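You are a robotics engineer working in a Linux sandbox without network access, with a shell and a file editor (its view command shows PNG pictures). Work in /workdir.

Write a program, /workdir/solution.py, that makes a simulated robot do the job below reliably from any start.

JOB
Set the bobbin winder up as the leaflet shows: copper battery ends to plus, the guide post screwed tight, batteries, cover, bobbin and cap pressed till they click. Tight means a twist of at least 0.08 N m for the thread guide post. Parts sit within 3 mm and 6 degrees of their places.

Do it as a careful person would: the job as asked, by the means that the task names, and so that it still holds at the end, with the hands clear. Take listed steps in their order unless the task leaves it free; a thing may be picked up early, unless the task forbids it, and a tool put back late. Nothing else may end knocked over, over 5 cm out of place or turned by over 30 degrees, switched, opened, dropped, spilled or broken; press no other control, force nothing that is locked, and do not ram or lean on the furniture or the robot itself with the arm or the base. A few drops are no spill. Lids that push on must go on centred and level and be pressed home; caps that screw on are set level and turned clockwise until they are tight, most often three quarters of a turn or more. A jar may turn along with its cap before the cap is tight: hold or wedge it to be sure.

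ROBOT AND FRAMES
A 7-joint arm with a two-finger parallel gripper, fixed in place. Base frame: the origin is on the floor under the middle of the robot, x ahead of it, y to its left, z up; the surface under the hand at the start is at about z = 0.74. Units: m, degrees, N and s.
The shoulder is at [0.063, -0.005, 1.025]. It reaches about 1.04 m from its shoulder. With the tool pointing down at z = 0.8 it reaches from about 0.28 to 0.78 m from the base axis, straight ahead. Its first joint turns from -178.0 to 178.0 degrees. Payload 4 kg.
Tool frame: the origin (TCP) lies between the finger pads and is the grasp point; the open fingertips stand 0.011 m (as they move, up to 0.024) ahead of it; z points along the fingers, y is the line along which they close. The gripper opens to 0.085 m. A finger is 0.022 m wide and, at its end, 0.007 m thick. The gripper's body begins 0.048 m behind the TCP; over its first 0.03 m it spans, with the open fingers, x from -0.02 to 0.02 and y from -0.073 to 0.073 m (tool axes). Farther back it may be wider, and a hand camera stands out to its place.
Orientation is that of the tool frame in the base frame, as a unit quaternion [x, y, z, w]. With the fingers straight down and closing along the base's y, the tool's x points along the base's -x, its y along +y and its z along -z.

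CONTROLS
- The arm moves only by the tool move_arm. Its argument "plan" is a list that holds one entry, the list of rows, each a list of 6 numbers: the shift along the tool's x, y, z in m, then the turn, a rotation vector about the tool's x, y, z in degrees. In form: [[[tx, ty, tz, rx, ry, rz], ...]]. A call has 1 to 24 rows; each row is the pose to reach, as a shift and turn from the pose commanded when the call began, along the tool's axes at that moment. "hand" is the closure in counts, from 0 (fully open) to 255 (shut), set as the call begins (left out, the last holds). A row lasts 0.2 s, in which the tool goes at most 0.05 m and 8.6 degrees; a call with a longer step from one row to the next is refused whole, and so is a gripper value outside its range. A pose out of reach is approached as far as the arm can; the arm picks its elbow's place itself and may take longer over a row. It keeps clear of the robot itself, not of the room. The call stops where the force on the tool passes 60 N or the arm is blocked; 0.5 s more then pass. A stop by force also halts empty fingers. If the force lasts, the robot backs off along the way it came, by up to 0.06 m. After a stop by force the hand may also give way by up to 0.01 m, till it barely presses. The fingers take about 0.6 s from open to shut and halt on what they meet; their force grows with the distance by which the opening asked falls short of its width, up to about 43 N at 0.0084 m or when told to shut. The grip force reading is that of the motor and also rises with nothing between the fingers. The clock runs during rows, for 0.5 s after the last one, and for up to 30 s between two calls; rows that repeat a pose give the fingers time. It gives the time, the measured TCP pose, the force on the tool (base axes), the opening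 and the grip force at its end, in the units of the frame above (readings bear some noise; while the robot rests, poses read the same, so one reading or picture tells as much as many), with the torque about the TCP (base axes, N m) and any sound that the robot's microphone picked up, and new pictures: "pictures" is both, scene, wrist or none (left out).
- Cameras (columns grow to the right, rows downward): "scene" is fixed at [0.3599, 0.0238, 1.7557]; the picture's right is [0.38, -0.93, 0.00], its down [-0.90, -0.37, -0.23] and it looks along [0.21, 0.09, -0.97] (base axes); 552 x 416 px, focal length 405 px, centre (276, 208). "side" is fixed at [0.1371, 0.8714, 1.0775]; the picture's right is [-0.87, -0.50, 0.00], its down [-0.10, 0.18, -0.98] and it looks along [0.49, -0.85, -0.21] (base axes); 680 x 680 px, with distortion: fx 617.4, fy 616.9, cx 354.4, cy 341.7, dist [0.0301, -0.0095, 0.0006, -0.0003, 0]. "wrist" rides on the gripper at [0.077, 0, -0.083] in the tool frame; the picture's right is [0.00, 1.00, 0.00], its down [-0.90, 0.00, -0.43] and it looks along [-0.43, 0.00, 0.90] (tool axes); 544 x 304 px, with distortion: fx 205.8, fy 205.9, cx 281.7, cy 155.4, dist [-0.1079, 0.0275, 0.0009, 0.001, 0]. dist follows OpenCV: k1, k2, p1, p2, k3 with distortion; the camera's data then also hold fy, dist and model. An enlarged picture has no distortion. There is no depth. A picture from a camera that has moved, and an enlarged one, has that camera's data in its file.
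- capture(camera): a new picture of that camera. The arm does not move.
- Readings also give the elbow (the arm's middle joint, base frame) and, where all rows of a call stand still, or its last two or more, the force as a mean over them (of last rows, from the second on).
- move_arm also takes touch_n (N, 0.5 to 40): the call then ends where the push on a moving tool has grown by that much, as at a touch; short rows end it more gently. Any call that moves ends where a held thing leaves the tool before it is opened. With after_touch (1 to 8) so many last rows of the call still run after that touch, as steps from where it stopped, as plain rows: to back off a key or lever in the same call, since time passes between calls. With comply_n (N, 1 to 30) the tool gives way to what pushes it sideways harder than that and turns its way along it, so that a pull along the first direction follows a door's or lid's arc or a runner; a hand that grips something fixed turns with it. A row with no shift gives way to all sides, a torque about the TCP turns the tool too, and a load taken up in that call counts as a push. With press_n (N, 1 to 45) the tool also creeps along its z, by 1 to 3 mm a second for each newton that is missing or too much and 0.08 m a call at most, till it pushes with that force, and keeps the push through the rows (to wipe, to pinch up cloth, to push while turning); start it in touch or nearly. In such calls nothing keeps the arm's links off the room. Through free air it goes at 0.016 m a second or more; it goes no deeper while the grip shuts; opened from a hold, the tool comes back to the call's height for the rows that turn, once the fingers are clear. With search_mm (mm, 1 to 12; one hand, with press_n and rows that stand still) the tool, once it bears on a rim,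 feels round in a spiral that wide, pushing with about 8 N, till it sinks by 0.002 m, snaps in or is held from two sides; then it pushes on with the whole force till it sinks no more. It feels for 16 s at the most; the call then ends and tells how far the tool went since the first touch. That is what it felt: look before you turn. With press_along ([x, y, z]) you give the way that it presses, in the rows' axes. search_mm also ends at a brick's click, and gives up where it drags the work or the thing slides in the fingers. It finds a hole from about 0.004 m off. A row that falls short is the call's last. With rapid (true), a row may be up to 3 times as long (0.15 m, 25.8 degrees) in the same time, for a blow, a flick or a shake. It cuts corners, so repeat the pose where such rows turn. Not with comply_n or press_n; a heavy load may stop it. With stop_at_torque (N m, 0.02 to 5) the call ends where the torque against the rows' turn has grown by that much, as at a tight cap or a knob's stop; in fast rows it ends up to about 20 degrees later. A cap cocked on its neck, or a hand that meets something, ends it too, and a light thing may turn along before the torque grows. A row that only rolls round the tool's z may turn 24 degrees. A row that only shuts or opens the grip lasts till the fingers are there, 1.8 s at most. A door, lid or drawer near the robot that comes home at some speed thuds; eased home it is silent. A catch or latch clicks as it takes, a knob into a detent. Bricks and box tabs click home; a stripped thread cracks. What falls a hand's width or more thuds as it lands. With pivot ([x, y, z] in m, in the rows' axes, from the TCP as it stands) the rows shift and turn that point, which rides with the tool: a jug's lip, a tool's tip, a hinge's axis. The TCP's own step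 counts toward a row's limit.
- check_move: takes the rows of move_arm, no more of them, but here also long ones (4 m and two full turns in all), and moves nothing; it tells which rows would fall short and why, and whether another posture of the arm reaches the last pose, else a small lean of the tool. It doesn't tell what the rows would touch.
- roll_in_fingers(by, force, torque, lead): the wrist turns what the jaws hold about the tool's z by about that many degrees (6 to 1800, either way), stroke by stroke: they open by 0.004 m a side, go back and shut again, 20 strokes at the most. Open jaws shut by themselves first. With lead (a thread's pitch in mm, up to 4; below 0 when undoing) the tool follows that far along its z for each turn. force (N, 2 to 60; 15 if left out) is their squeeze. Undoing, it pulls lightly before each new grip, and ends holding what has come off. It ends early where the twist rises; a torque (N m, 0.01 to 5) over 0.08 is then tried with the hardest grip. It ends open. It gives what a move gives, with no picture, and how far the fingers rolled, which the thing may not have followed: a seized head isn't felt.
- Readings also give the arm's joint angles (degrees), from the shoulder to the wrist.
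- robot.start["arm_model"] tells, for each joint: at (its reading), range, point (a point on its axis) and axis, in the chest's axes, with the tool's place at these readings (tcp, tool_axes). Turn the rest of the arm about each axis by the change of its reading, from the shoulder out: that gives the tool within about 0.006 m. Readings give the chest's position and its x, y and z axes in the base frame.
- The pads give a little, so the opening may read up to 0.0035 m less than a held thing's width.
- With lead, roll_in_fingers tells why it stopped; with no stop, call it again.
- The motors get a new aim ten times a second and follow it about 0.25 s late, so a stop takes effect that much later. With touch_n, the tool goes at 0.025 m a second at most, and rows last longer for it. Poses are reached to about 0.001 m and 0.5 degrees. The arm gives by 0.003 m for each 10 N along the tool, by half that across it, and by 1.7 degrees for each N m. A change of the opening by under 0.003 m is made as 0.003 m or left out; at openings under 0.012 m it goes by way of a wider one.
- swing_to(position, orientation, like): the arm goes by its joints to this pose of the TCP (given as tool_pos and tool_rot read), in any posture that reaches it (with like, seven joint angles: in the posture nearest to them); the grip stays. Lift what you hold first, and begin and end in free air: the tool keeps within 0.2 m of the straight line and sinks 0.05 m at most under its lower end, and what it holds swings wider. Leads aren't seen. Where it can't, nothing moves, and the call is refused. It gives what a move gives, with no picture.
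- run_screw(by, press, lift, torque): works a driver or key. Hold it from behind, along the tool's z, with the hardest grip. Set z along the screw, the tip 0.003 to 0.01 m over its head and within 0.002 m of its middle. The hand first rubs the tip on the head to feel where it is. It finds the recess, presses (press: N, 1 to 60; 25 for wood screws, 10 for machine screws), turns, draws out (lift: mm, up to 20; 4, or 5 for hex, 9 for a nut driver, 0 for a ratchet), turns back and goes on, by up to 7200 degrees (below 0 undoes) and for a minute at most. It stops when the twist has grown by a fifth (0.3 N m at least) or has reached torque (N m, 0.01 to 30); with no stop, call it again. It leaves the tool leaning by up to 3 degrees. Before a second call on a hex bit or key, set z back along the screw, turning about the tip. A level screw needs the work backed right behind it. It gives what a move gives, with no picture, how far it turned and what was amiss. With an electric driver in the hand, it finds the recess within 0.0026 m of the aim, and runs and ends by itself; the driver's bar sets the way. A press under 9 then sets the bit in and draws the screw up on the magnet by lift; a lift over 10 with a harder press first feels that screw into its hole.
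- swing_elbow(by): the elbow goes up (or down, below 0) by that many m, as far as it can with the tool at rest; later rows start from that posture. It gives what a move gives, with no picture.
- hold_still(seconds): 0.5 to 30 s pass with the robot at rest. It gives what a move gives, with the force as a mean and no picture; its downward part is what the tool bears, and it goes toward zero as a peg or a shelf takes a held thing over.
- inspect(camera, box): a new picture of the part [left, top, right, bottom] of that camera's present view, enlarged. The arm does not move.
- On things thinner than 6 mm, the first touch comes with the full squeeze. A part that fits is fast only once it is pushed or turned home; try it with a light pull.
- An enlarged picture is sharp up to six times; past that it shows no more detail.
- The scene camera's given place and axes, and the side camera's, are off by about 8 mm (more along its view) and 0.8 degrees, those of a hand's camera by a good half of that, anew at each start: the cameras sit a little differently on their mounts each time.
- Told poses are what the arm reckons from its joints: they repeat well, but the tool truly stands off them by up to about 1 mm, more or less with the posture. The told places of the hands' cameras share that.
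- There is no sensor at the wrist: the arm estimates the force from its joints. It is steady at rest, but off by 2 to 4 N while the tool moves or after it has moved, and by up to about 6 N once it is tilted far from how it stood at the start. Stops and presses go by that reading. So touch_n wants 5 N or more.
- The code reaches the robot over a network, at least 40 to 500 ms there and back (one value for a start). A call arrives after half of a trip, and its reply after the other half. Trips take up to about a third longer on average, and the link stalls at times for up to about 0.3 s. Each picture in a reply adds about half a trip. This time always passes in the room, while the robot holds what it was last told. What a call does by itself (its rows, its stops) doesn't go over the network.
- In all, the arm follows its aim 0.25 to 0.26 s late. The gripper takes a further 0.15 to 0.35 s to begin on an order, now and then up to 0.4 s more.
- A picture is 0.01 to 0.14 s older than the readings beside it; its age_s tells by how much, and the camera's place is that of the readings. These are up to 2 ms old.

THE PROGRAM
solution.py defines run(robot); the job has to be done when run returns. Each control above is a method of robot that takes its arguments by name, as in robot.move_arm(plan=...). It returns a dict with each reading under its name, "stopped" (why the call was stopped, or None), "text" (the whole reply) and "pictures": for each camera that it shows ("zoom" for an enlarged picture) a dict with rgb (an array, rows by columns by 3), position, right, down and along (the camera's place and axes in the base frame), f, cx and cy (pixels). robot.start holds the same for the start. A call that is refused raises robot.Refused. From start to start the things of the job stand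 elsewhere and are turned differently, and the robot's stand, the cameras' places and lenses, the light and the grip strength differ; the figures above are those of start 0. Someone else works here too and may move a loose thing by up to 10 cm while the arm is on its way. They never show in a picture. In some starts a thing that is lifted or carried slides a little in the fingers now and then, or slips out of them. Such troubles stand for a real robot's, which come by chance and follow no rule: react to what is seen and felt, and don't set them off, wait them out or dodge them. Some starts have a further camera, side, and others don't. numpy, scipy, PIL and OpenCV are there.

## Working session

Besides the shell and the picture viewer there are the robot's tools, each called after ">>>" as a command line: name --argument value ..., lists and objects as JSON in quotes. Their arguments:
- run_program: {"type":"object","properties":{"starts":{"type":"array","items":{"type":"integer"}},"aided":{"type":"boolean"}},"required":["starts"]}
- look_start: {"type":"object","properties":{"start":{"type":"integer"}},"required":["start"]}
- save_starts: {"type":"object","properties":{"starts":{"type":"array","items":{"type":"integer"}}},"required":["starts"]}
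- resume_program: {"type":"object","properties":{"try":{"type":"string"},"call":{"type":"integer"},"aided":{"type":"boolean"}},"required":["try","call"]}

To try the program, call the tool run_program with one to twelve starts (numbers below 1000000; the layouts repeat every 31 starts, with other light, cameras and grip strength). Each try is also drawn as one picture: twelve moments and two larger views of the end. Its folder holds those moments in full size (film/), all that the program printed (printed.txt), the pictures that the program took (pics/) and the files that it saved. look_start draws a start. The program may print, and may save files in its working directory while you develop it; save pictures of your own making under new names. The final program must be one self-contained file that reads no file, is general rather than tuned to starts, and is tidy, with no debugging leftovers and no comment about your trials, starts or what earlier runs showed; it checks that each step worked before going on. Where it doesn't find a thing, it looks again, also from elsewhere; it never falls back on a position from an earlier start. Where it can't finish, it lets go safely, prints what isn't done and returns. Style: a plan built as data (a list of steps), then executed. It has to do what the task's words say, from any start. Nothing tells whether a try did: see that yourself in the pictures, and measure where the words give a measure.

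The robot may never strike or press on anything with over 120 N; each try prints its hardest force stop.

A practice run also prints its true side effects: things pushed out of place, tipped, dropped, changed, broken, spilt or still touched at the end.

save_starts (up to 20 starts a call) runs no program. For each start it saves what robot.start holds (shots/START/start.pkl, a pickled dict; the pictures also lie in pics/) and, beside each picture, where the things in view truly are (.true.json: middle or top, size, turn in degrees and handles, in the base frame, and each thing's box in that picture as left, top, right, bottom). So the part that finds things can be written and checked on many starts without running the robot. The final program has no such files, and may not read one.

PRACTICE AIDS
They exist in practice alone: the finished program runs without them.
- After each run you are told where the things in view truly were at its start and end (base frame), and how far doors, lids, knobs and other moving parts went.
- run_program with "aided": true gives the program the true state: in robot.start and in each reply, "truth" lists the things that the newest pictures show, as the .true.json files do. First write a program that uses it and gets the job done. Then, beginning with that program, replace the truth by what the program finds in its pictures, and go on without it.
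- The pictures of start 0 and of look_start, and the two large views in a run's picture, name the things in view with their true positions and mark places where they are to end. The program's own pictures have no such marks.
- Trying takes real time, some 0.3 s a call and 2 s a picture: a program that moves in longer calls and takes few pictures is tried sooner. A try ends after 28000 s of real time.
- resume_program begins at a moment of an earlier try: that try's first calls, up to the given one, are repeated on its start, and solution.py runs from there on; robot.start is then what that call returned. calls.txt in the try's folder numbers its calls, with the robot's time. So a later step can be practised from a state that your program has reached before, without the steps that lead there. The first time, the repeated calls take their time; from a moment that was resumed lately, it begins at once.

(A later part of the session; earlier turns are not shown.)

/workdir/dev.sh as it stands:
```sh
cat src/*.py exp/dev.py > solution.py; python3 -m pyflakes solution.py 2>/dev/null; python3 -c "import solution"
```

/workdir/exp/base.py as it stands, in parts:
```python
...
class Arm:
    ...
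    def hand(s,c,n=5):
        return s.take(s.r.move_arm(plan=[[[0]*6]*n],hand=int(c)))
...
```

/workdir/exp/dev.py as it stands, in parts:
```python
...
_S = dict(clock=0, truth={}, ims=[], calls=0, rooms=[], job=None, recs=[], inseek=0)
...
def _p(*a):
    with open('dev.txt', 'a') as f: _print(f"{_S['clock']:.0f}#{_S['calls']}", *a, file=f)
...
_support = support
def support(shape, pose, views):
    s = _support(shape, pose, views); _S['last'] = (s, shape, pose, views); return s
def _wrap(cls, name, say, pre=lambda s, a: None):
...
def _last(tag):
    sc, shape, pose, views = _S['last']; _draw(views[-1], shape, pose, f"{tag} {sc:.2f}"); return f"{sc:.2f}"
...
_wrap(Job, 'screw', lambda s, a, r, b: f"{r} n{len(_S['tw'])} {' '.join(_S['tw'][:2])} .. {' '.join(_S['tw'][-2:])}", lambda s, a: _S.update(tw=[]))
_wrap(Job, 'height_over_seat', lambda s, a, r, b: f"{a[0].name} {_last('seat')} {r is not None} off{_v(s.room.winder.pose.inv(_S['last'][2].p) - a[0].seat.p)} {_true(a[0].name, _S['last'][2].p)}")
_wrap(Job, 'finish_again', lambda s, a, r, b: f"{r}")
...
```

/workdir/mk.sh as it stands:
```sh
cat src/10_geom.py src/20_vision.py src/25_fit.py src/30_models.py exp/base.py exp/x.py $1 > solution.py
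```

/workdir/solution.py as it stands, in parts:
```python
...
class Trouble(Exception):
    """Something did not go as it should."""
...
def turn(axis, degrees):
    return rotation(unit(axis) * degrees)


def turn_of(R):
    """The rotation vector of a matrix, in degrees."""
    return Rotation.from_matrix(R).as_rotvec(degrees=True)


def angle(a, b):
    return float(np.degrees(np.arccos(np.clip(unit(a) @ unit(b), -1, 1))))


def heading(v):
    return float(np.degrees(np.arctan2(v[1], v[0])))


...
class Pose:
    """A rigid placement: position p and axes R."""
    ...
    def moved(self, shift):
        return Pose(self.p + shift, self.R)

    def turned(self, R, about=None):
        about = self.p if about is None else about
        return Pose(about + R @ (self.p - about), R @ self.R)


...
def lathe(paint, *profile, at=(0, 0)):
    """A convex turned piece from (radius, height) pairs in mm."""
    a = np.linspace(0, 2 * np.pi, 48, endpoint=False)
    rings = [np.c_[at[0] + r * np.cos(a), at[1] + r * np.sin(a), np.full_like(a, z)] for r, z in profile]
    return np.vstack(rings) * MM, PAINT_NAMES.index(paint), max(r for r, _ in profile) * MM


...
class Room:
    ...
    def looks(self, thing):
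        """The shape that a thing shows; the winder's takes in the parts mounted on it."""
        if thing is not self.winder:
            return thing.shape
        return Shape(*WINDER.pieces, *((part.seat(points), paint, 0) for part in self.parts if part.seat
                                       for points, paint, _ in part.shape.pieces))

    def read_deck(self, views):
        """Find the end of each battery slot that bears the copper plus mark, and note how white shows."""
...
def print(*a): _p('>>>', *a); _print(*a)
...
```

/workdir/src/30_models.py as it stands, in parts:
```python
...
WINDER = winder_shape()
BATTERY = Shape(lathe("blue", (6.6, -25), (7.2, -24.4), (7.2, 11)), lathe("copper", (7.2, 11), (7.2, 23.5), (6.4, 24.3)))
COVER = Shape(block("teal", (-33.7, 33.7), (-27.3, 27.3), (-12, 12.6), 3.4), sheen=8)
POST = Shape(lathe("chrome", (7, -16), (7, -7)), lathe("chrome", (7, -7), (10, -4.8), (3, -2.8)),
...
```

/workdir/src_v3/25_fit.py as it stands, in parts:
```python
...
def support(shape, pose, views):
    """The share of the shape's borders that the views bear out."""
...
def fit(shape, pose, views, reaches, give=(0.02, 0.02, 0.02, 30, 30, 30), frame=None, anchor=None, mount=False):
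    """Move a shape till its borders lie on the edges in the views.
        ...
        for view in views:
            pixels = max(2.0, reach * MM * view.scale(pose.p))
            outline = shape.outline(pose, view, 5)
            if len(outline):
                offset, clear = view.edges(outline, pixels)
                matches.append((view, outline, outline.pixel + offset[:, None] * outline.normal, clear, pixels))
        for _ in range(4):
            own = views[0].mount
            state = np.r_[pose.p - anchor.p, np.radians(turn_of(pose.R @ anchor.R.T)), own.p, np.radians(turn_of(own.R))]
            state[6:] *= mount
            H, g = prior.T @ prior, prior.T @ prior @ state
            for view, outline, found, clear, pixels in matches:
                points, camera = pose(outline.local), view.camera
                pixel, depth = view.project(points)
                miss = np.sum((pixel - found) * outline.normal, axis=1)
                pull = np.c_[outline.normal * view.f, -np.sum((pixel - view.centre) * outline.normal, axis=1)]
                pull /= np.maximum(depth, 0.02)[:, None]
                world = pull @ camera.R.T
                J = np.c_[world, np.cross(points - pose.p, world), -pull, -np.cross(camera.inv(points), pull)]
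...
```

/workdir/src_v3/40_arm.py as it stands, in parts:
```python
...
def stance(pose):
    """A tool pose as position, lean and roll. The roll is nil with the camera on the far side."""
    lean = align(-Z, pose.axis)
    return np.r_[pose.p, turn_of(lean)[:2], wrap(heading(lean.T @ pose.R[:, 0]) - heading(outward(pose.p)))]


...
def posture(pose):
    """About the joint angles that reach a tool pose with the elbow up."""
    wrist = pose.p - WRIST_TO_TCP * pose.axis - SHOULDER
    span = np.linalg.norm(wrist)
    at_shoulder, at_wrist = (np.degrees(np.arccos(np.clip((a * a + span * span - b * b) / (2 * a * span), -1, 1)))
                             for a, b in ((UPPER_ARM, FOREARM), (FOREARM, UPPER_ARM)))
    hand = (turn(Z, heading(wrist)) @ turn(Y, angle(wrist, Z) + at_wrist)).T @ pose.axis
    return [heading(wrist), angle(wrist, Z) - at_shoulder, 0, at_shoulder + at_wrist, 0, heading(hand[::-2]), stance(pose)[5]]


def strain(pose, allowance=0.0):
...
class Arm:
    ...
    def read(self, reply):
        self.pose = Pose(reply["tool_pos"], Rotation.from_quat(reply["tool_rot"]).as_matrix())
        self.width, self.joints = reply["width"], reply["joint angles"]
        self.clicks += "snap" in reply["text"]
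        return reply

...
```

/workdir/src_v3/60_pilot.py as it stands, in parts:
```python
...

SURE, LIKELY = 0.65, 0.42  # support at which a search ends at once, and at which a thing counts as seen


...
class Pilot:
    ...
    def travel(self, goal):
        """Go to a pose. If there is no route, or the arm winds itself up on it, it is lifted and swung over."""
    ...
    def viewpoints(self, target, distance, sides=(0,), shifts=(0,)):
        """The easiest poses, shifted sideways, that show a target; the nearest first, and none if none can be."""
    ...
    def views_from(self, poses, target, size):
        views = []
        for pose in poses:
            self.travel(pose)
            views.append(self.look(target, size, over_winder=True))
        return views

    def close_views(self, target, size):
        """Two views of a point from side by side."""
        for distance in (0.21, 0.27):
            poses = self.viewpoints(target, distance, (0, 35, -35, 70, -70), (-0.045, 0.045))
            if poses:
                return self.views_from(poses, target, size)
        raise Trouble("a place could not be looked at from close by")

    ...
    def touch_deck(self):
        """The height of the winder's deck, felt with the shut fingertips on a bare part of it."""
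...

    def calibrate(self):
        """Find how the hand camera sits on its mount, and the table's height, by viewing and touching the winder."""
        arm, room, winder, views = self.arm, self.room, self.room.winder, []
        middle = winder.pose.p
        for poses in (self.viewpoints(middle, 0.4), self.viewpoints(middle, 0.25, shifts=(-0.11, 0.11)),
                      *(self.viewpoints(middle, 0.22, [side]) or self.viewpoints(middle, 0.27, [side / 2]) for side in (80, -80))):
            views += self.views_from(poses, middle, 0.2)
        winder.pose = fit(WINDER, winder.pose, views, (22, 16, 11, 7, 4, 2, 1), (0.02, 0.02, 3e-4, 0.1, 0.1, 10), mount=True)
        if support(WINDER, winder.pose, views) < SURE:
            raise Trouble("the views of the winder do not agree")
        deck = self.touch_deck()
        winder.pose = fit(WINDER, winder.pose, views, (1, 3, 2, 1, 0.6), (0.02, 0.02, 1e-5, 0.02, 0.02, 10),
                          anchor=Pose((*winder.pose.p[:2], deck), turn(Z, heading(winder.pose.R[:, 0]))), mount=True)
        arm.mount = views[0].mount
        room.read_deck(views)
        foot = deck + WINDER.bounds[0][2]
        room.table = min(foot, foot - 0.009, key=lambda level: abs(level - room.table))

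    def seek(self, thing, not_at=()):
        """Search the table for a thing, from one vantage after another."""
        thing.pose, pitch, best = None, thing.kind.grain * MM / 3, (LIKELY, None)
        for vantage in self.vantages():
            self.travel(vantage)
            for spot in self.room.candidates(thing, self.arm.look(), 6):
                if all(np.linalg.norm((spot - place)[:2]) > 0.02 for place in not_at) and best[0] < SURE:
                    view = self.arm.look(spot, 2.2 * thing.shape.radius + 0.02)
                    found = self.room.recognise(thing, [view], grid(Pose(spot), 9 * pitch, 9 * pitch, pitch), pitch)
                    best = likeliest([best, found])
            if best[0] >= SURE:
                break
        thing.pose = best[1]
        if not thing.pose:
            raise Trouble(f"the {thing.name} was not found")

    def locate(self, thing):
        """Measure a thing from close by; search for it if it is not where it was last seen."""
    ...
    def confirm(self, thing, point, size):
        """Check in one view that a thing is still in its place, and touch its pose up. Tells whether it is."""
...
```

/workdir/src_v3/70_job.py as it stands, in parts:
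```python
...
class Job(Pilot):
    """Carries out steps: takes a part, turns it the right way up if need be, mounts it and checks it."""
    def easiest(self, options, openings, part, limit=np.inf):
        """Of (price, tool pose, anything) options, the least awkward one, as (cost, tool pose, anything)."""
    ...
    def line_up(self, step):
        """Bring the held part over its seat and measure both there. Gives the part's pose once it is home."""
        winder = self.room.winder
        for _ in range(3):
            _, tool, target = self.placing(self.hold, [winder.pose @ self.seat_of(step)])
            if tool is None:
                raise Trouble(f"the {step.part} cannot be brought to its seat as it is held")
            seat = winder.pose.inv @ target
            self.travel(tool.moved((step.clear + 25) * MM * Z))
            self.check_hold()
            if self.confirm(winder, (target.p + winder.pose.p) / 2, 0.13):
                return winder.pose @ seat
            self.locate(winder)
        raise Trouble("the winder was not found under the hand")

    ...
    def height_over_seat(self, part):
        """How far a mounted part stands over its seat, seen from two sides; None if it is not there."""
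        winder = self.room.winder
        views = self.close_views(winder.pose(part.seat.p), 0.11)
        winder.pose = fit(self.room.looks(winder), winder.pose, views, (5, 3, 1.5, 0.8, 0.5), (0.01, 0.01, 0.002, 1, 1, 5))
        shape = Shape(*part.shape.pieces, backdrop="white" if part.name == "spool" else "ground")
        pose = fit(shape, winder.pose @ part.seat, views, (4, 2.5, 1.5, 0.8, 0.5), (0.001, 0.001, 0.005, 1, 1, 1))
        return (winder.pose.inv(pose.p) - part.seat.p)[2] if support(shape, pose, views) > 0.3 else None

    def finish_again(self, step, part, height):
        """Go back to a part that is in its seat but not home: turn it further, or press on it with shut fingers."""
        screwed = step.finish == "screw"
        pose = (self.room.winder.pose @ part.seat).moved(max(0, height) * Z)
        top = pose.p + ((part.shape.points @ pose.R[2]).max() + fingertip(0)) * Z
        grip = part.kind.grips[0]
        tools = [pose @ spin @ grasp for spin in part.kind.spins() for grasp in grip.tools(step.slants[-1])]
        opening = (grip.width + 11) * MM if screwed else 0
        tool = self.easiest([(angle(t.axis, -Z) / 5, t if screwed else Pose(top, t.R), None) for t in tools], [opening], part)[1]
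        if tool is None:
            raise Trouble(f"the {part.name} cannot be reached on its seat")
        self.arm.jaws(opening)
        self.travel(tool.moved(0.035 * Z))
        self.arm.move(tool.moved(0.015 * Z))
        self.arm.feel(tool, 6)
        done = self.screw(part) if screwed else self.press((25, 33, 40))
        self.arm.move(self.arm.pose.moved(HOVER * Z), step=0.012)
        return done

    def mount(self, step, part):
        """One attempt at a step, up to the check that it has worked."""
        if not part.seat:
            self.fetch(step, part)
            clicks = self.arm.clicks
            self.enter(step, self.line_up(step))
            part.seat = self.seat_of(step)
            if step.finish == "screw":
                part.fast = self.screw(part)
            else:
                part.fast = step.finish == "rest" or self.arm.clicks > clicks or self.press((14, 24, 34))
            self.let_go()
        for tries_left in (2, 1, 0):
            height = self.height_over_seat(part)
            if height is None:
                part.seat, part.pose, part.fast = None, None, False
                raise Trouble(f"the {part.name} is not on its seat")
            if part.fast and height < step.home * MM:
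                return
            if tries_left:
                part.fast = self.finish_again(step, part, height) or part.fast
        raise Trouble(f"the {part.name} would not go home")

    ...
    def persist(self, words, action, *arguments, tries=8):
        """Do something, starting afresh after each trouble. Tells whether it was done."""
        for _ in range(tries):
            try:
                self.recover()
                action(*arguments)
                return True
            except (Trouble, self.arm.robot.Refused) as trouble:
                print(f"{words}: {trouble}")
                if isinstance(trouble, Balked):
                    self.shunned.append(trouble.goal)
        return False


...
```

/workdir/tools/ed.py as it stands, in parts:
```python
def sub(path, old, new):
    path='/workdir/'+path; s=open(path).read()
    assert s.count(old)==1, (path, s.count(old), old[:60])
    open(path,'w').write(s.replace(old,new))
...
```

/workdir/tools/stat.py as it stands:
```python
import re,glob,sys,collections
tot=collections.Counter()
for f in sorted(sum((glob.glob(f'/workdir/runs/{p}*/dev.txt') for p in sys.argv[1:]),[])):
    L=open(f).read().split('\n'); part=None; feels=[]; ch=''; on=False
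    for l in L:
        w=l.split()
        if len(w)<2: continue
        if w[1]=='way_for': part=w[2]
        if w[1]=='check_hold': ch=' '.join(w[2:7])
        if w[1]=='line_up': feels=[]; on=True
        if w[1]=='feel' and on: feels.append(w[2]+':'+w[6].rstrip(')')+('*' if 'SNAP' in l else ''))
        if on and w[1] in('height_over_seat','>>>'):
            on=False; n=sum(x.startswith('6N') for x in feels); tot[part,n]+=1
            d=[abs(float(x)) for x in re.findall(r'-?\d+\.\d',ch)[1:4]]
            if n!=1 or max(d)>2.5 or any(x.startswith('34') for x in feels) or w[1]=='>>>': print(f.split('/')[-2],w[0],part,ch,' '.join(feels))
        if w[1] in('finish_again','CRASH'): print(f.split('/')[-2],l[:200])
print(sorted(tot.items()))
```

```bash
cd /workdir && python3 - <<'E'
exec(open('tools/ed.py').read())
sub('src/25_fit.py','''            state = np.r_[pose.p - anchor.p, np.radians(turn_of(pose.R @ anchor.R.T)), own.p, np.radians(turn_of(own.R))]
''','''            state = np.r_[pose.p - anchor.p, np.radians(turn_of(pose.R @ anchor.R.T)),
                          own.p, np.radians(turn_of(own.R))]
''')
sub('src/30_models.py','''(7.2, 11)), lathe("copper", (7.2, 11)''','''(7.2, 11)),
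                lathe("copper", (7.2, 11)''')
sub('src/40_arm.py','''    return [heading(wrist), angle(wrist, Z) - at_shoulder, 0, at_shoulder + at_wrist, 0, heading(hand[::-2]), stance(pose)[5]]
''','''    return [heading(wrist), angle(wrist, Z) - at_shoulder, 0, at_shoulder + at_wrist, 0,
            heading(hand[::-2]), stance(pose)[5]]
''')
s=open('src/60_pilot.py').read()
a=s.index('    def calibrate(self):'); b=s.index('    def seek(self')
s=s[:a]+'''    def calibrate(self):
        """Find how the hand camera sits on its mount, and the table's height, by viewing and touching the winder."""
        arm, room, winder = self.arm, self.room, self.room.winder
        middle = winder.pose.p
        views = self.views_from(self.viewpoints(middle, 0.4), middle, 0.2)
        views += self.views_from(self.viewpoints(middle, 0.25, shifts=(-0.11, 0.11)), middle, 0.2)
        for side in (80, -80):
            poses = self.viewpoints(middle, 0.22, [side]) or self.viewpoints(middle, 0.27, [side / 2])
            views += self.views_from(poses, middle, 0.2)
        winder.pose = fit(WINDER, winder.pose, views, (22, 16, 11, 7, 4, 2, 1), (0.02, 0.02, 3e-4, 0.1, 0.1, 10),
                          mount=True)
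        if support(WINDER, winder.pose, views) < SURE:
            raise Trouble("the views of the winder do not agree")
        lookout, deck = arm.pose, self.touch_deck()
        winder.pose = fit(WINDER, winder.pose, views, (1, 3, 2, 1, 0.6), (0.02, 0.02, 1e-5, 0.02, 0.02, 10),
                          anchor=Pose((*winder.pose.p[:2], deck), turn(Z, heading(winder.pose.R[:, 0]))), mount=True)
        arm.mount = views[0].mount
        room.read_deck(views)
        self.travel(lookout)
        if not self.confirm(winder, middle, 0.2):
            raise Trouble("the winder has moved while it was measured")
        foot = deck + WINDER.bounds[0][2]
        room.table = min(foot, foot - 0.009, key=lambda level: abs(level - room.table))

'''+s[b:]
open('src/60_pilot.py','w').write(s)
sub('src/70_job.py','''        winder = self.room.winder
        views = self.close_views(winder.pose(part.seat.p), 0.11)
        winder.pose = fit(self.room.looks(winder), winder.pose, views, (5, 3, 1.5, 0.8, 0.5), (0.01, 0.01, 0.002, 1, 1, 5))
''','''        winder, whole = self.room.winder, self.room.looks(self.room.winder)
        views = self.close_views(winder.pose(part.seat.p), 0.11)
        winder.pose = fit(whole, winder.pose, views, (5, 3, 1.5, 0.8, 0.5), (0.01, 0.01, 0.002, 1, 1, 5))
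        if support(whole, winder.pose, views) < FAINT:
            winder.pose = None
            raise Trouble("the winder is no longer where it was")
''')
sub('src/70_job.py','if support(shape, pose, views) > 0.3 else None','if support(shape, pose, views) > FAINT else None')
sub('src/60_pilot.py','''SURE, LIKELY = 0.65, 0.42  # support at which a search ends at once, and at which a thing counts as seen
''','''SURE = 0.65  # the support at which a search ends at once
LIKELY = 0.42  # the support at which a thing counts as found
FAINT = 0.3  # the support under which a thing is not where it ought to be
''')
sub('src/70_job.py','''        tool = self.easiest([(angle(t.axis, -Z) / 5, t if screwed else Pose(top, t.R), None) for t in tools], [opening], part)[1]
''','''        options = [(angle(tool.axis, -Z) / 5, tool if screwed else Pose(top, tool.R), None) for tool in tools]
        _, tool, _ = self.easiest(options, [opening], part)
''')
sub('src/70_job.py','''        """One attempt at a step, up to the check that it has worked."""
''','''        """One attempt at a step, up to the check that it has worked."""
        if self.room.winder.pose is None:
            self.locate(self.room.winder)
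''')
sub('src/70_job.py','except (Trouble, self.arm.robot.Refused) as trouble:','except (Trouble, self.arm.robot.Refused, ValueError, cv2.error) as trouble:')
sub('exp/dev.py','''s = _support(shape, pose, views); _S['last'] = (s, shape, pose, views); return s''','''s = _support(shape, pose, views); _S['prev'] = _S.get('last'); _S['last'] = (s, shape, pose, views); return s''')
sub('exp/dev.py','''{_last('seat')} {r is not None}''','''{_last('seat')} W{_S['prev'][0]:.2f} {r is not None}''')
E
cat > exp/shove.py <<'E'

# ======== practice: the winder is believed to be elsewhere, once before a line-up and once before a seat check
_lu, _hs = Job.line_up, Job.height_over_seat
def _shove(s, tag):
    if tag not in _S:
        _S[tag] = 1; w = s.room.winder; _p('SHOVE', tag)
        w.pose = w.pose.moved(w.pose.R @ np.array([0.05, -0.04, 0])).turned(turn(Z, 8))
def _lu2(s, step):
    if step.part == 'bobbin': _shove(s, 'lu')
    return _lu(s, step)
def _hs2(s, part):
    if part.name == 'cover': _shove(s, 'hs')
    return _hs(s, part)
Job.line_up, Job.height_over_seat = _lu2, _hs2
E
awk 'length>120{print FILENAME":"FNR": "$0}' src/*.py; cat src/*.py exp/dev.py exp/shove.py > solution.py; python3 -c "import solution"
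```

```text
(no output)
```

>>> run_program --starts '[110,112,113]' --aided true

```text
start 110: the program ran to its end; ended at 641 s after 324 calls; force stops 0; side effects: none; picture: runs/029_start110/film.png
truly, at the start (base frame, m): bobbin winder middle [0.402, 0.482, 0.791], turned 62.0 degrees; winding spool middle [0.494, 0.278, 0.761], turned -13.0 degrees; battery middle [0.594, 0.376, 0.756], turned -2.0 degrees; battery middle [0.596, 0.426, 0.756], turned -2.0 degrees; battery cover middle [0.607, 0.302, 0.757], turned 30.0 degrees; thread guide post middle [0.213, 0.276, 0.751], turned 4.0 degrees; empty bobbin middle [0.209, 0.57, 0.755], turned 28.0 degrees; spool cap middle [0.262, 0.371, 0.757], turned 29.0 degrees; bobbin winder leaflet middle [0.281, 0.729, 0.873], turned 0.0 degrees; bobbin winder board middle [0.407, 0.457, 0.746], turned -2.0 degrees
truly, at the end (base frame, m): bobbin winder middle [0.402, 0.482, 0.791], turned 62.0 degrees; winding spool middle [0.356, 0.448, 0.8], turned 7.0 degrees; battery middle [0.412, 0.531, 0.79], turned 61.0 degrees; battery middle [0.434, 0.519, 0.79], turned 61.0 degrees; battery cover middle [0.423, 0.525, 0.791], turned 62.0 degrees; thread guide post middle [0.394, 0.411, 0.798], turned -43.0 degrees; empty bobbin middle [0.417, 0.46, 0.793], turned 13.0 degrees; spool cap middle [0.356, 0.447, 0.83], turned 50.0 degrees; bobbin winder board middle [0.407, 0.458, 0.746], turned -2.0 degrees; bobbin winder leaflet middle [0.281, 0.729, 0.873], turned 0.0 degrees
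press the cover on: the part has slipped out of the fingers
press the cover on: the winder is no longer where it was
press the cap on: the cap was not gripped as planned
All steps are done.

start 112: the program ran to its end; ended at 525 s after 293 calls; force stops 0; side effects: none; picture: runs/029_start112/film.png
truly, at the start (base frame, m): bobbin winder middle [0.649, 0.138, 0.791], turned 156.0 degrees; winding spool middle [0.691, -0.002, 0.77], turned 165.0 degrees; battery middle [0.553, -0.007, 0.756], turned -93.0 degrees; battery middle [0.603, -0.009, 0.756], turned -93.0 degrees; battery cover middle [0.479, 0.065, 0.757], turned 114.0 degrees; thread guide post middle [0.582, 0.393, 0.76], turned 20.0 degrees; empty bobbin middle [0.712, 0.446, 0.755], turned -145.0 degrees; spool cap middle [0.562, 0.451, 0.757], turned 0.0 degrees; bobbin winder board middle [0.636, 0.18, 0.746], turned -93.0 degrees
truly, at the end (base frame, m): bobbin winder middle [0.65, 0.139, 0.791], turned 156.0 degrees; winding spool middle [0.687, 0.096, 0.8], turned 166.0 degrees; battery middle [0.6, 0.144, 0.79], turned 156.0 degrees; battery middle [0.61, 0.168, 0.79], turned 157.0 degrees; battery cover middle [0.605, 0.156, 0.791], turned 157.0 degrees; thread guide post middle [0.721, 0.136, 0.798], turned 147.0 degrees; empty bobbin middle [0.67, 0.156, 0.793], turned -174.0 degrees; spool cap middle [0.688, 0.096, 0.83], turned -32.0 degrees; bobbin winder board middle [0.636, 0.18, 0.746], turned -93.0 degrees; bobbin winder leaflet middle [0.926, 0.317, 0.873], turned -93.0 degrees
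press the cover on: the winder is no longer where it was
All steps are done.

start 113: the program ran to its end; ended at 581 s after 300 calls; force stops 0; side effects: none; picture: runs/029_start113/film.png
truly, at the start (base frame, m): bobbin winder middle [0.477, 0.164, 0.79], turned 169.0 degrees; winding spool middle [0.686, 0.314, 0.761], turned 10.0 degrees; battery middle [0.463, 0.03, 0.756], turned -90.0 degrees; battery middle [0.513, 0.03, 0.756], turned -90.0 degrees; battery cover middle [0.391, -0.021, 0.757], turned -91.0 degrees; thread guide post middle [0.619, 0.401, 0.76], turned 7.0 degrees; empty bobbin middle [0.605, 0.327, 0.755], turned -84.0 degrees; spool cap middle [0.445, 0.325, 0.757], turned -37.0 degrees; bobbin winder board middle [0.537, 0.22, 0.746], turned -90.0 degrees
truly, at the end (base frame, m): bobbin winder middle [0.477, 0.164, 0.79], turned 169.0 degrees; winding spool middle [0.523, 0.131, 0.8], turned -14.0 degrees; battery middle [0.427, 0.159, 0.789], turned 170.0 degrees; battery middle [0.432, 0.184, 0.788], turned 170.0 degrees; battery cover middle [0.429, 0.171, 0.79], turned -11.0 degrees; thread guide post middle [0.546, 0.178, 0.799], turned -58.0 degrees; empty bobbin middle [0.493, 0.186, 0.792], turned -96.0 degrees; spool cap middle [0.523, 0.131, 0.83], turned -57.0 degrees; bobbin winder board middle [0.537, 0.22, 0.746], turned -90.0 degrees
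press the cover on: the winder is no longer where it was
All steps are done.
```

```bash
cd /workdir && python3 tools/stat.py 029; for s in 110 112 113; do echo "== $s"; grep -E "calibrate|cover|winder|SHOVE|>>>|!!|CRASH|MOVED" runs/029_start$s/dev.txt | grep -v "confirm winder True" | cut -c1-140; grep -o " W[01]\.[0-9]*" runs/029_start$s/dev.txt | tr '\n' ' '; grep "confirm winder" runs/029_start$s/dev.txt | awk '{printf "%s ", $5}'; echo; done; grep -B8 -A14 "not gripped" runs/029_start110/dev.txt | cut -c1-150
```

```text
029_start110 244#141 cover 0.67 d(-0.0 -0.0 6.0) -5.3 6N:2.5 14N:0.4 24N:-2.1*
029_start110 522#254 bobbin 0.68 d(-0.0 0.5 0.5) -0.2 6N:11.4 6N:2.7 14N:1.6*
029_start112 202#133 cover 0.91 d(-0.0 0.3 -0.5) 0.1 6N:2.3 14N:2.3 24N:1.2*
029_start113 236#142 cover 0.84 d(-0.0 0.0 -0.1) -0.1 6N:2.8 14N:2.7 24N:1.0*
[(('battery', 1), 6), (('bobbin', 1), 2), (('bobbin', 2), 1), (('cap', 1), 3), (('cover', 1), 3), (('post', 1), 3), (('spool', 1), 3)]
== 110
13#8 seek winder 87 (403 476 778) t0 az62 err(0.8 -6.5 -12.9) tt0 [5s]
55#26 calibrate 0.80 mount (-0.7 -3.5 -1.4) (0.2 -0.2 0.2) table 740.2 W (401 481 779) t0 az62 err(-0.8 -0.7 -11.9) tt0 plus [1, 1] white -0
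62#31 seek cover 82 (608 301 755) t3 az-151 err(0.8 -0.9 -1.9) tt8 
175#103 recognise cover 0.54 (605 302 756) t3 az-148 err(-1.6 0.4 -1.5) tt8 
175#103 way_for cover direct (605 302 771) t3 r3 slant5 w55/66 
180#106 confirm cover True 0.57 (1.6 -0.2 0.0) -1.1 
188#111 !! move_arm ['stopped in row 5: the held thing left the tool; the commanded pose is now the measured one'] w 0.0452 q (30 52 4 66 -5
188#111 >>> press the cover on: the part has slipped out of the fingers
194#115 seek cover 84 (616 275 752) t0 az-133 err(-0.6 -0.8 0.2) tt0 
202#119 recognise cover 0.89 (616 276 753) t0 az-133 err(-0.8 -0.3 0.9) tt0 
202#119 way_for cover direct (616 276 768) t0 r20 slant0 w55/66 
207#122 confirm cover True 0.85 (0.0 0.2 0.1) 0.1 
240#137 SHOVE hs
244#141 >>> press the cover on: the winder is no longer where it was
247#144 seek winder 88 (401 481 778) t0 az62 err(-0.6 -0.7 -12.9) tt0 
256#148 recognise winder 0.87 (401 481 779) t0 az62 err(-0.9 -0.8 -11.7) tt0 
263#152 height_over_seat cover 0.68 W0.83 True off(0.4 0.1 1.2) err(-0.8 -0.3 1.5) tt0 
474#223 SHOVE lu
477#226 confirm winder False 0.06 (-2.6 2.4 -0.0) -3.3 
482#230 recognise winder 0.25 (463 498 781) t0 az152 err(60.9 16.3 -9.7) tt0 
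487#233 seek winder 91 (401 481 778) t0 az62 err(-0.6 -0.7 -13.1) tt0 
496#237 recognise winder 0.90 (401 481 779) t0 az62 err(-0.8 -0.9 -11.9) tt0 
572#286 MOVED spool cap (263 371 757) (287 426 757)
578#289 >>> press the cap on: the cap was not gripped as planned
641#324 >>> All steps are done.
 W0.82  W0.84  W0.83  W0.91  W0.72  W0.76  W0.77 0.80 0.88 0.88 0.75 0.91 0.06 0.85 0.77 0.72 
== 112
14#8 seek winder 88 (650 138 778) t0 az156 err(1.4 -0.2 -13.3) tt0 [5s]
50#26 calibrate 0.88 mount (0.5 0.8 0.7) (-0.1 -0.1 -0.1) table 739.9 W (649 138 779) t0 az156 err(-0.3 0.4 -12.1) tt0 plus [1, 1] white -0.
62#39 seek cover 65 21 44 0 0 0 67 (479 64 756) t4 az115 err(-0.5 -0.8 -1.4) tt7 [5s]
166#111 recognise cover 0.56 (479 65 758) t7 az114 err(0.0 -0.2 1.0) tt7 
166#111 way_for cover direct (478 64 773) t7 r-74 slant5 w55/66 
172#114 confirm cover True 0.78 (0.1 -0.7 0.1) -0.0 
198#129 SHOVE hs
202#133 >>> press the cover on: the winder is no longer where it was
205#136 seek winder 89 (649 138 777) t0 az156 err(-0.0 0.1 -13.8) tt0 
212#140 recognise winder 0.85 (649 138 779) t0 az156 err(-0.0 0.4 -12.1) tt0 
217#144 height_over_seat cover 0.75 W0.78 True off(-0.0 -0.3 1.1) err(0.5 0.2 1.8) tt0 
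411#215 SHOVE lu
414#218 confirm winder False 0.08 (0.1 -4.8 0.0) 3.0 
417#222 recognise winder 0.21 (627 198 781) t0 az-114 err(-21.7 59.0 -10.1) tt0 
422#225 seek winder 95 (649 139 777) t0 az156 err(0.1 -0.1 -13.5) tt0 
430#229 recognise winder 0.88 (649 139 779) t0 az156 err(0.3 -0.4 -12.1) tt0 
524#293 >>> All steps are done.
 W0.84  W0.83  W0.78  W0.89  W0.71  W0.66  W0.74 0.88 0.93 0.83 0.82 0.57 0.08 0.94 0.73 0.65 
== 113
13#8 seek winder 87 (477 164 778) t0 az169 err(0.3 -0.1 -11.6) tt1 [5s]
53#26 calibrate 0.84 mount (2.4 0.9 4.0) (0.1 -0.2 -0.3) table 739.7 W (477 164 779) t0 az170 err(-0.1 -0.1 -11.3) tt1 plus [1, 1] white -0.
78#47 seek cover 57 49 21 0 32 0 52 39 0 29 0 0 82 (391 -21 756) t3 az88 err(-0.5 -0.4 -1.1) tt10 [9s]
195#120 recognise cover 0.56 (391 -21 758) t10 az89 err(-0.2 0.3 1.5) tt10 
195#120 way_for cover direct (388 -25 773) t18 r-85 slant15 w55/66 
202#123 confirm cover True 0.80 (-0.5 -1.5 0.1) -0.0 
232#138 SHOVE hs
236#142 >>> press the cover on: the winder is no longer where it was
239#145 seek winder 82 (475 163 775) t0 az169 err(-1.2 -1.1 -15.1) tt1 
248#149 recognise winder 0.84 (477 164 780) t1 az169 err(0.5 0.3 -10.4) tt1 
254#153 height_over_seat cover 0.71 W0.82 True off(-0.1 -0.4 1.0) err(0.0 0.4 2.0) tt1 
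461#224 SHOVE lu
464#227 confirm winder False 0.09 (2.5 -0.5 0.0) -0.3 
469#231 recognise winder 0.21 (443 218 781) t0 az-101 err(-34.0 54.2 -9.0) tt1 
475#234 seek winder 86 (476 163 775) t0 az169 err(-1.4 -0.8 -14.8) tt1 
483#238 recognise winder 0.91 (477 164 779) t1 az169 err(0.0 0.2 -10.6) tt1 
581#300 >>> All steps are done.
 W0.90  W0.88  W0.82  W0.91  W0.69  W0.71  W0.76 0.84 0.89 0.86 0.83 0.64 0.09 0.85 0.67 0.66 
542#269 confirm winder True 0.77 (0.2 0.2 -0.1) 0.0 
542#269 line_up (356 447 825) t0 r-10 q(52 38 -9 80 7 63 -15) 
551#272 feel 6N touch home(0.6 0.5 0.6) 
559#278 height_over_seat spool 0.77 W0.76 True off(0.3 0.0 1.4) err(-0.3 -0.4 1.5) tt0 
564#282 recognise cap 0.93 (262 371 757) t0 az74 err(-1.0 -0.5 0.4) tt0 
564#282 way_for cap direct (262 371 779) t0 r1 slant0 w16/27 
571#285 confirm cap True 0.90 (0.0 -0.0 -0.0) -2.6 
572#286 MOVED spool cap (263 371 757) (287 426 757)
578#289 >>> press the cap on: the cap was not gripped as planned
585#294 recognise cap 0.04 (251 351 760) t117 az88 err(-36.3 -74.6 2.8) tt0 
585#294 recognise split (3.7 0.8 -0.0) 
590#297 seek cap 85 (286 425 757) t0 az96 err(-0.5 -0.9 0.2) tt0 
598#301 recognise cap 0.90 (286 425 757) t0 az90 err(-0.6 -0.7 0.4) tt0 
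598#301 way_for cap direct (286 425 779) t0 r-31 slant0 w16/27 
606#304 confirm cap True 0.87 (0.3 0.1 -0.0) 1.4 
614#309 pick 0.98 d(-0.3 -0.4 0.3) -0.3 w16.8 
616#311 check_hold 0.97 d(0.0 0.0 -0.0) -0.3 w16.8 
616#312 confirm winder True 0.72 (-0.5 -0.6 -0.1) 0.1 
616#312 line_up (355 447 851) t0 r5 q(50 39 -11 81 8 60 -1) 
624#315 feel 6N touch home(0.8 0.6 2.7) 
626#316 feel 14N touch home(0.8 0.6 2.7) 
630#317 feel 24N touch home(0.9 0.4 1.2) SNAP 
638#323 height_over_seat cap 0.96 W0.77 True off(0.0 0.0 0.8) err(-0.3 0.0 -0.5) tt0 
```

```bash
cd /workdir && ls runs/029_start112; grep -n "roll_in" runs/029_start112/calls.txt | tail -3 | cut -c1-400; grep -h " screw " runs/02[0-9]_*/dev.txt | grep -v ">>>" | cut -d' ' -f2- | tail -22; grep -rh "twist" runs/01[0-5]*/printed.txt runs/00*/printed.txt 2>/dev/null | cut -c1-260 | sort | uniq -c | sort -rn | head -8
```

```text
calls.txt
dev.txt
film
film.png
ims.pkl
pics
printed.txt
rooms.pkl
solution.py
vis.pkl
193:193 354.7 s roll_in_fingers
195:195 367.7 s roll_in_fingers
197:197 387.5 s roll_in_fingers
screw True n8 140:2.4 140:2.3 .. 140:0.7 140:0.7 
screw True n9 130:3.0 130:2.9 .. 130:0.3 130:0.2 
screw True n8 140:2.7 140:2.0 .. 140:-0.5 140:-0.4 
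screw True n8 140:3.2 140:2.5 .. 140:0.6 140:0.6 
screw True n8 140:2.3 140:1.7 .. 140:-0.2 140:-0.2 
screw True n8 140:1.8 140:1.6 .. 140:-0.4 140:-0.6 
screw True n8 140:2.7 140:2.1 .. 140:0.2 140:0.0 
screw True n9 130:3.0 130:2.7 .. 130:1.0 130:1.3 
screw True n36 30:1.9 30:2.1 .. 30:5.0 30:4.8 
screw True n8 140:3.1 140:3.0 .. 140:1.2 140:2.0 
screw True n9 130:2.9 130:2.1 .. 130:-0.4 130:-0.3 
screw True n8 140:0.9 140:0.4 .. 140:-2.1 140:-2.5 
screw True n10 110:2.8 110:2.0 .. 110:-0.1 110:-0.1 
screw True n8 140:2.8 140:2.2 .. 140:-0.2 140:0.2 
screw True n36 30:2.7 30:2.2 .. 30:-0.3 30:0.1 
screw True n8 140:3.2 140:2.9 .. 140:1.0 140:1.2 
screw True n8 140:2.7 140:1.9 .. 140:-0.4 140:0.6 
screw True n8 130:1.4 130:1.4 .. 130:-1.0 130:-0.9 
screw True n8 130:-0.3 130:-0.3 .. 130:-1.4 130:-1.4 
screw True n8 140:3.3 140:2.6 .. 140:1.3 140:1.1 
screw True n8 140:1.7 140:1.5 .. 140:-0.5 140:-0.7 
screw True n8 140:-0.4 140:-1.1 .. 140:-2.7 140:-2.7 
      1 stopped: the twist at the wrist rose to the torque asked for
      1 roll t 277.1 p [679.9  34.6 828.5] F [-0.4, -1.0, -1.2] T [-0.03, 0.03, -0.11] w 0.0321 g 0.0 ['fingers rolled: 322.0', 'strokes: 4', 'stopped: the twist at the wrist rose to the torque asked for']
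```

```bash
cd /workdir && cat src/*.py > solution.py && python3 - <<'E'
import ast,re,collections
s=open('solution.py').read(); t=ast.parse(s)
words=collections.Counter(re.findall(r'[A-Za-z_]\w*',s))
defs=[n.name for n in ast.walk(t) if isinstance(n,(ast.FunctionDef,ast.ClassDef))]+[n.id for n in ast.walk(t) if isinstance(n,ast.Name) and isinstance(n.ctx,ast.Store)]+[n.attr for n in ast.walk(t) if isinstance(n,ast.Attribute) and isinstance(n.ctx,ast.Store)]
print('used once:',sorted({d for d in defs if words[d]<2 and not d.startswith('__')}))
for f in ast.walk(t):
    if isinstance(f,ast.FunctionDef):
        loads={n.id for n in ast.walk(f) if isinstance(n,ast.Name) and isinstance(n.ctx,ast.Load)}
        un=({n.id for n in ast.walk(f) if isinstance(n,ast.Name) and isinstance(n.ctx,ast.Store)}|{a.arg for a in f.args.args})-loads-{'_','self'}
        if un: print(f.name,un)
print([l for l in s.split('\n') if re.search(r'truth|open\(|pickle|imwrite|debug|trial|start \d|TODO',l)], len(s.split('\n')))
E
python3 -c "import solution"; rm -rf src_v3; cp -r src src_v3; md5sum solution.py
```

```text
used once: ['run']
[] 1444
88b7de9c57dfdc70ec15c76b9cdb77b5  solution.py
```

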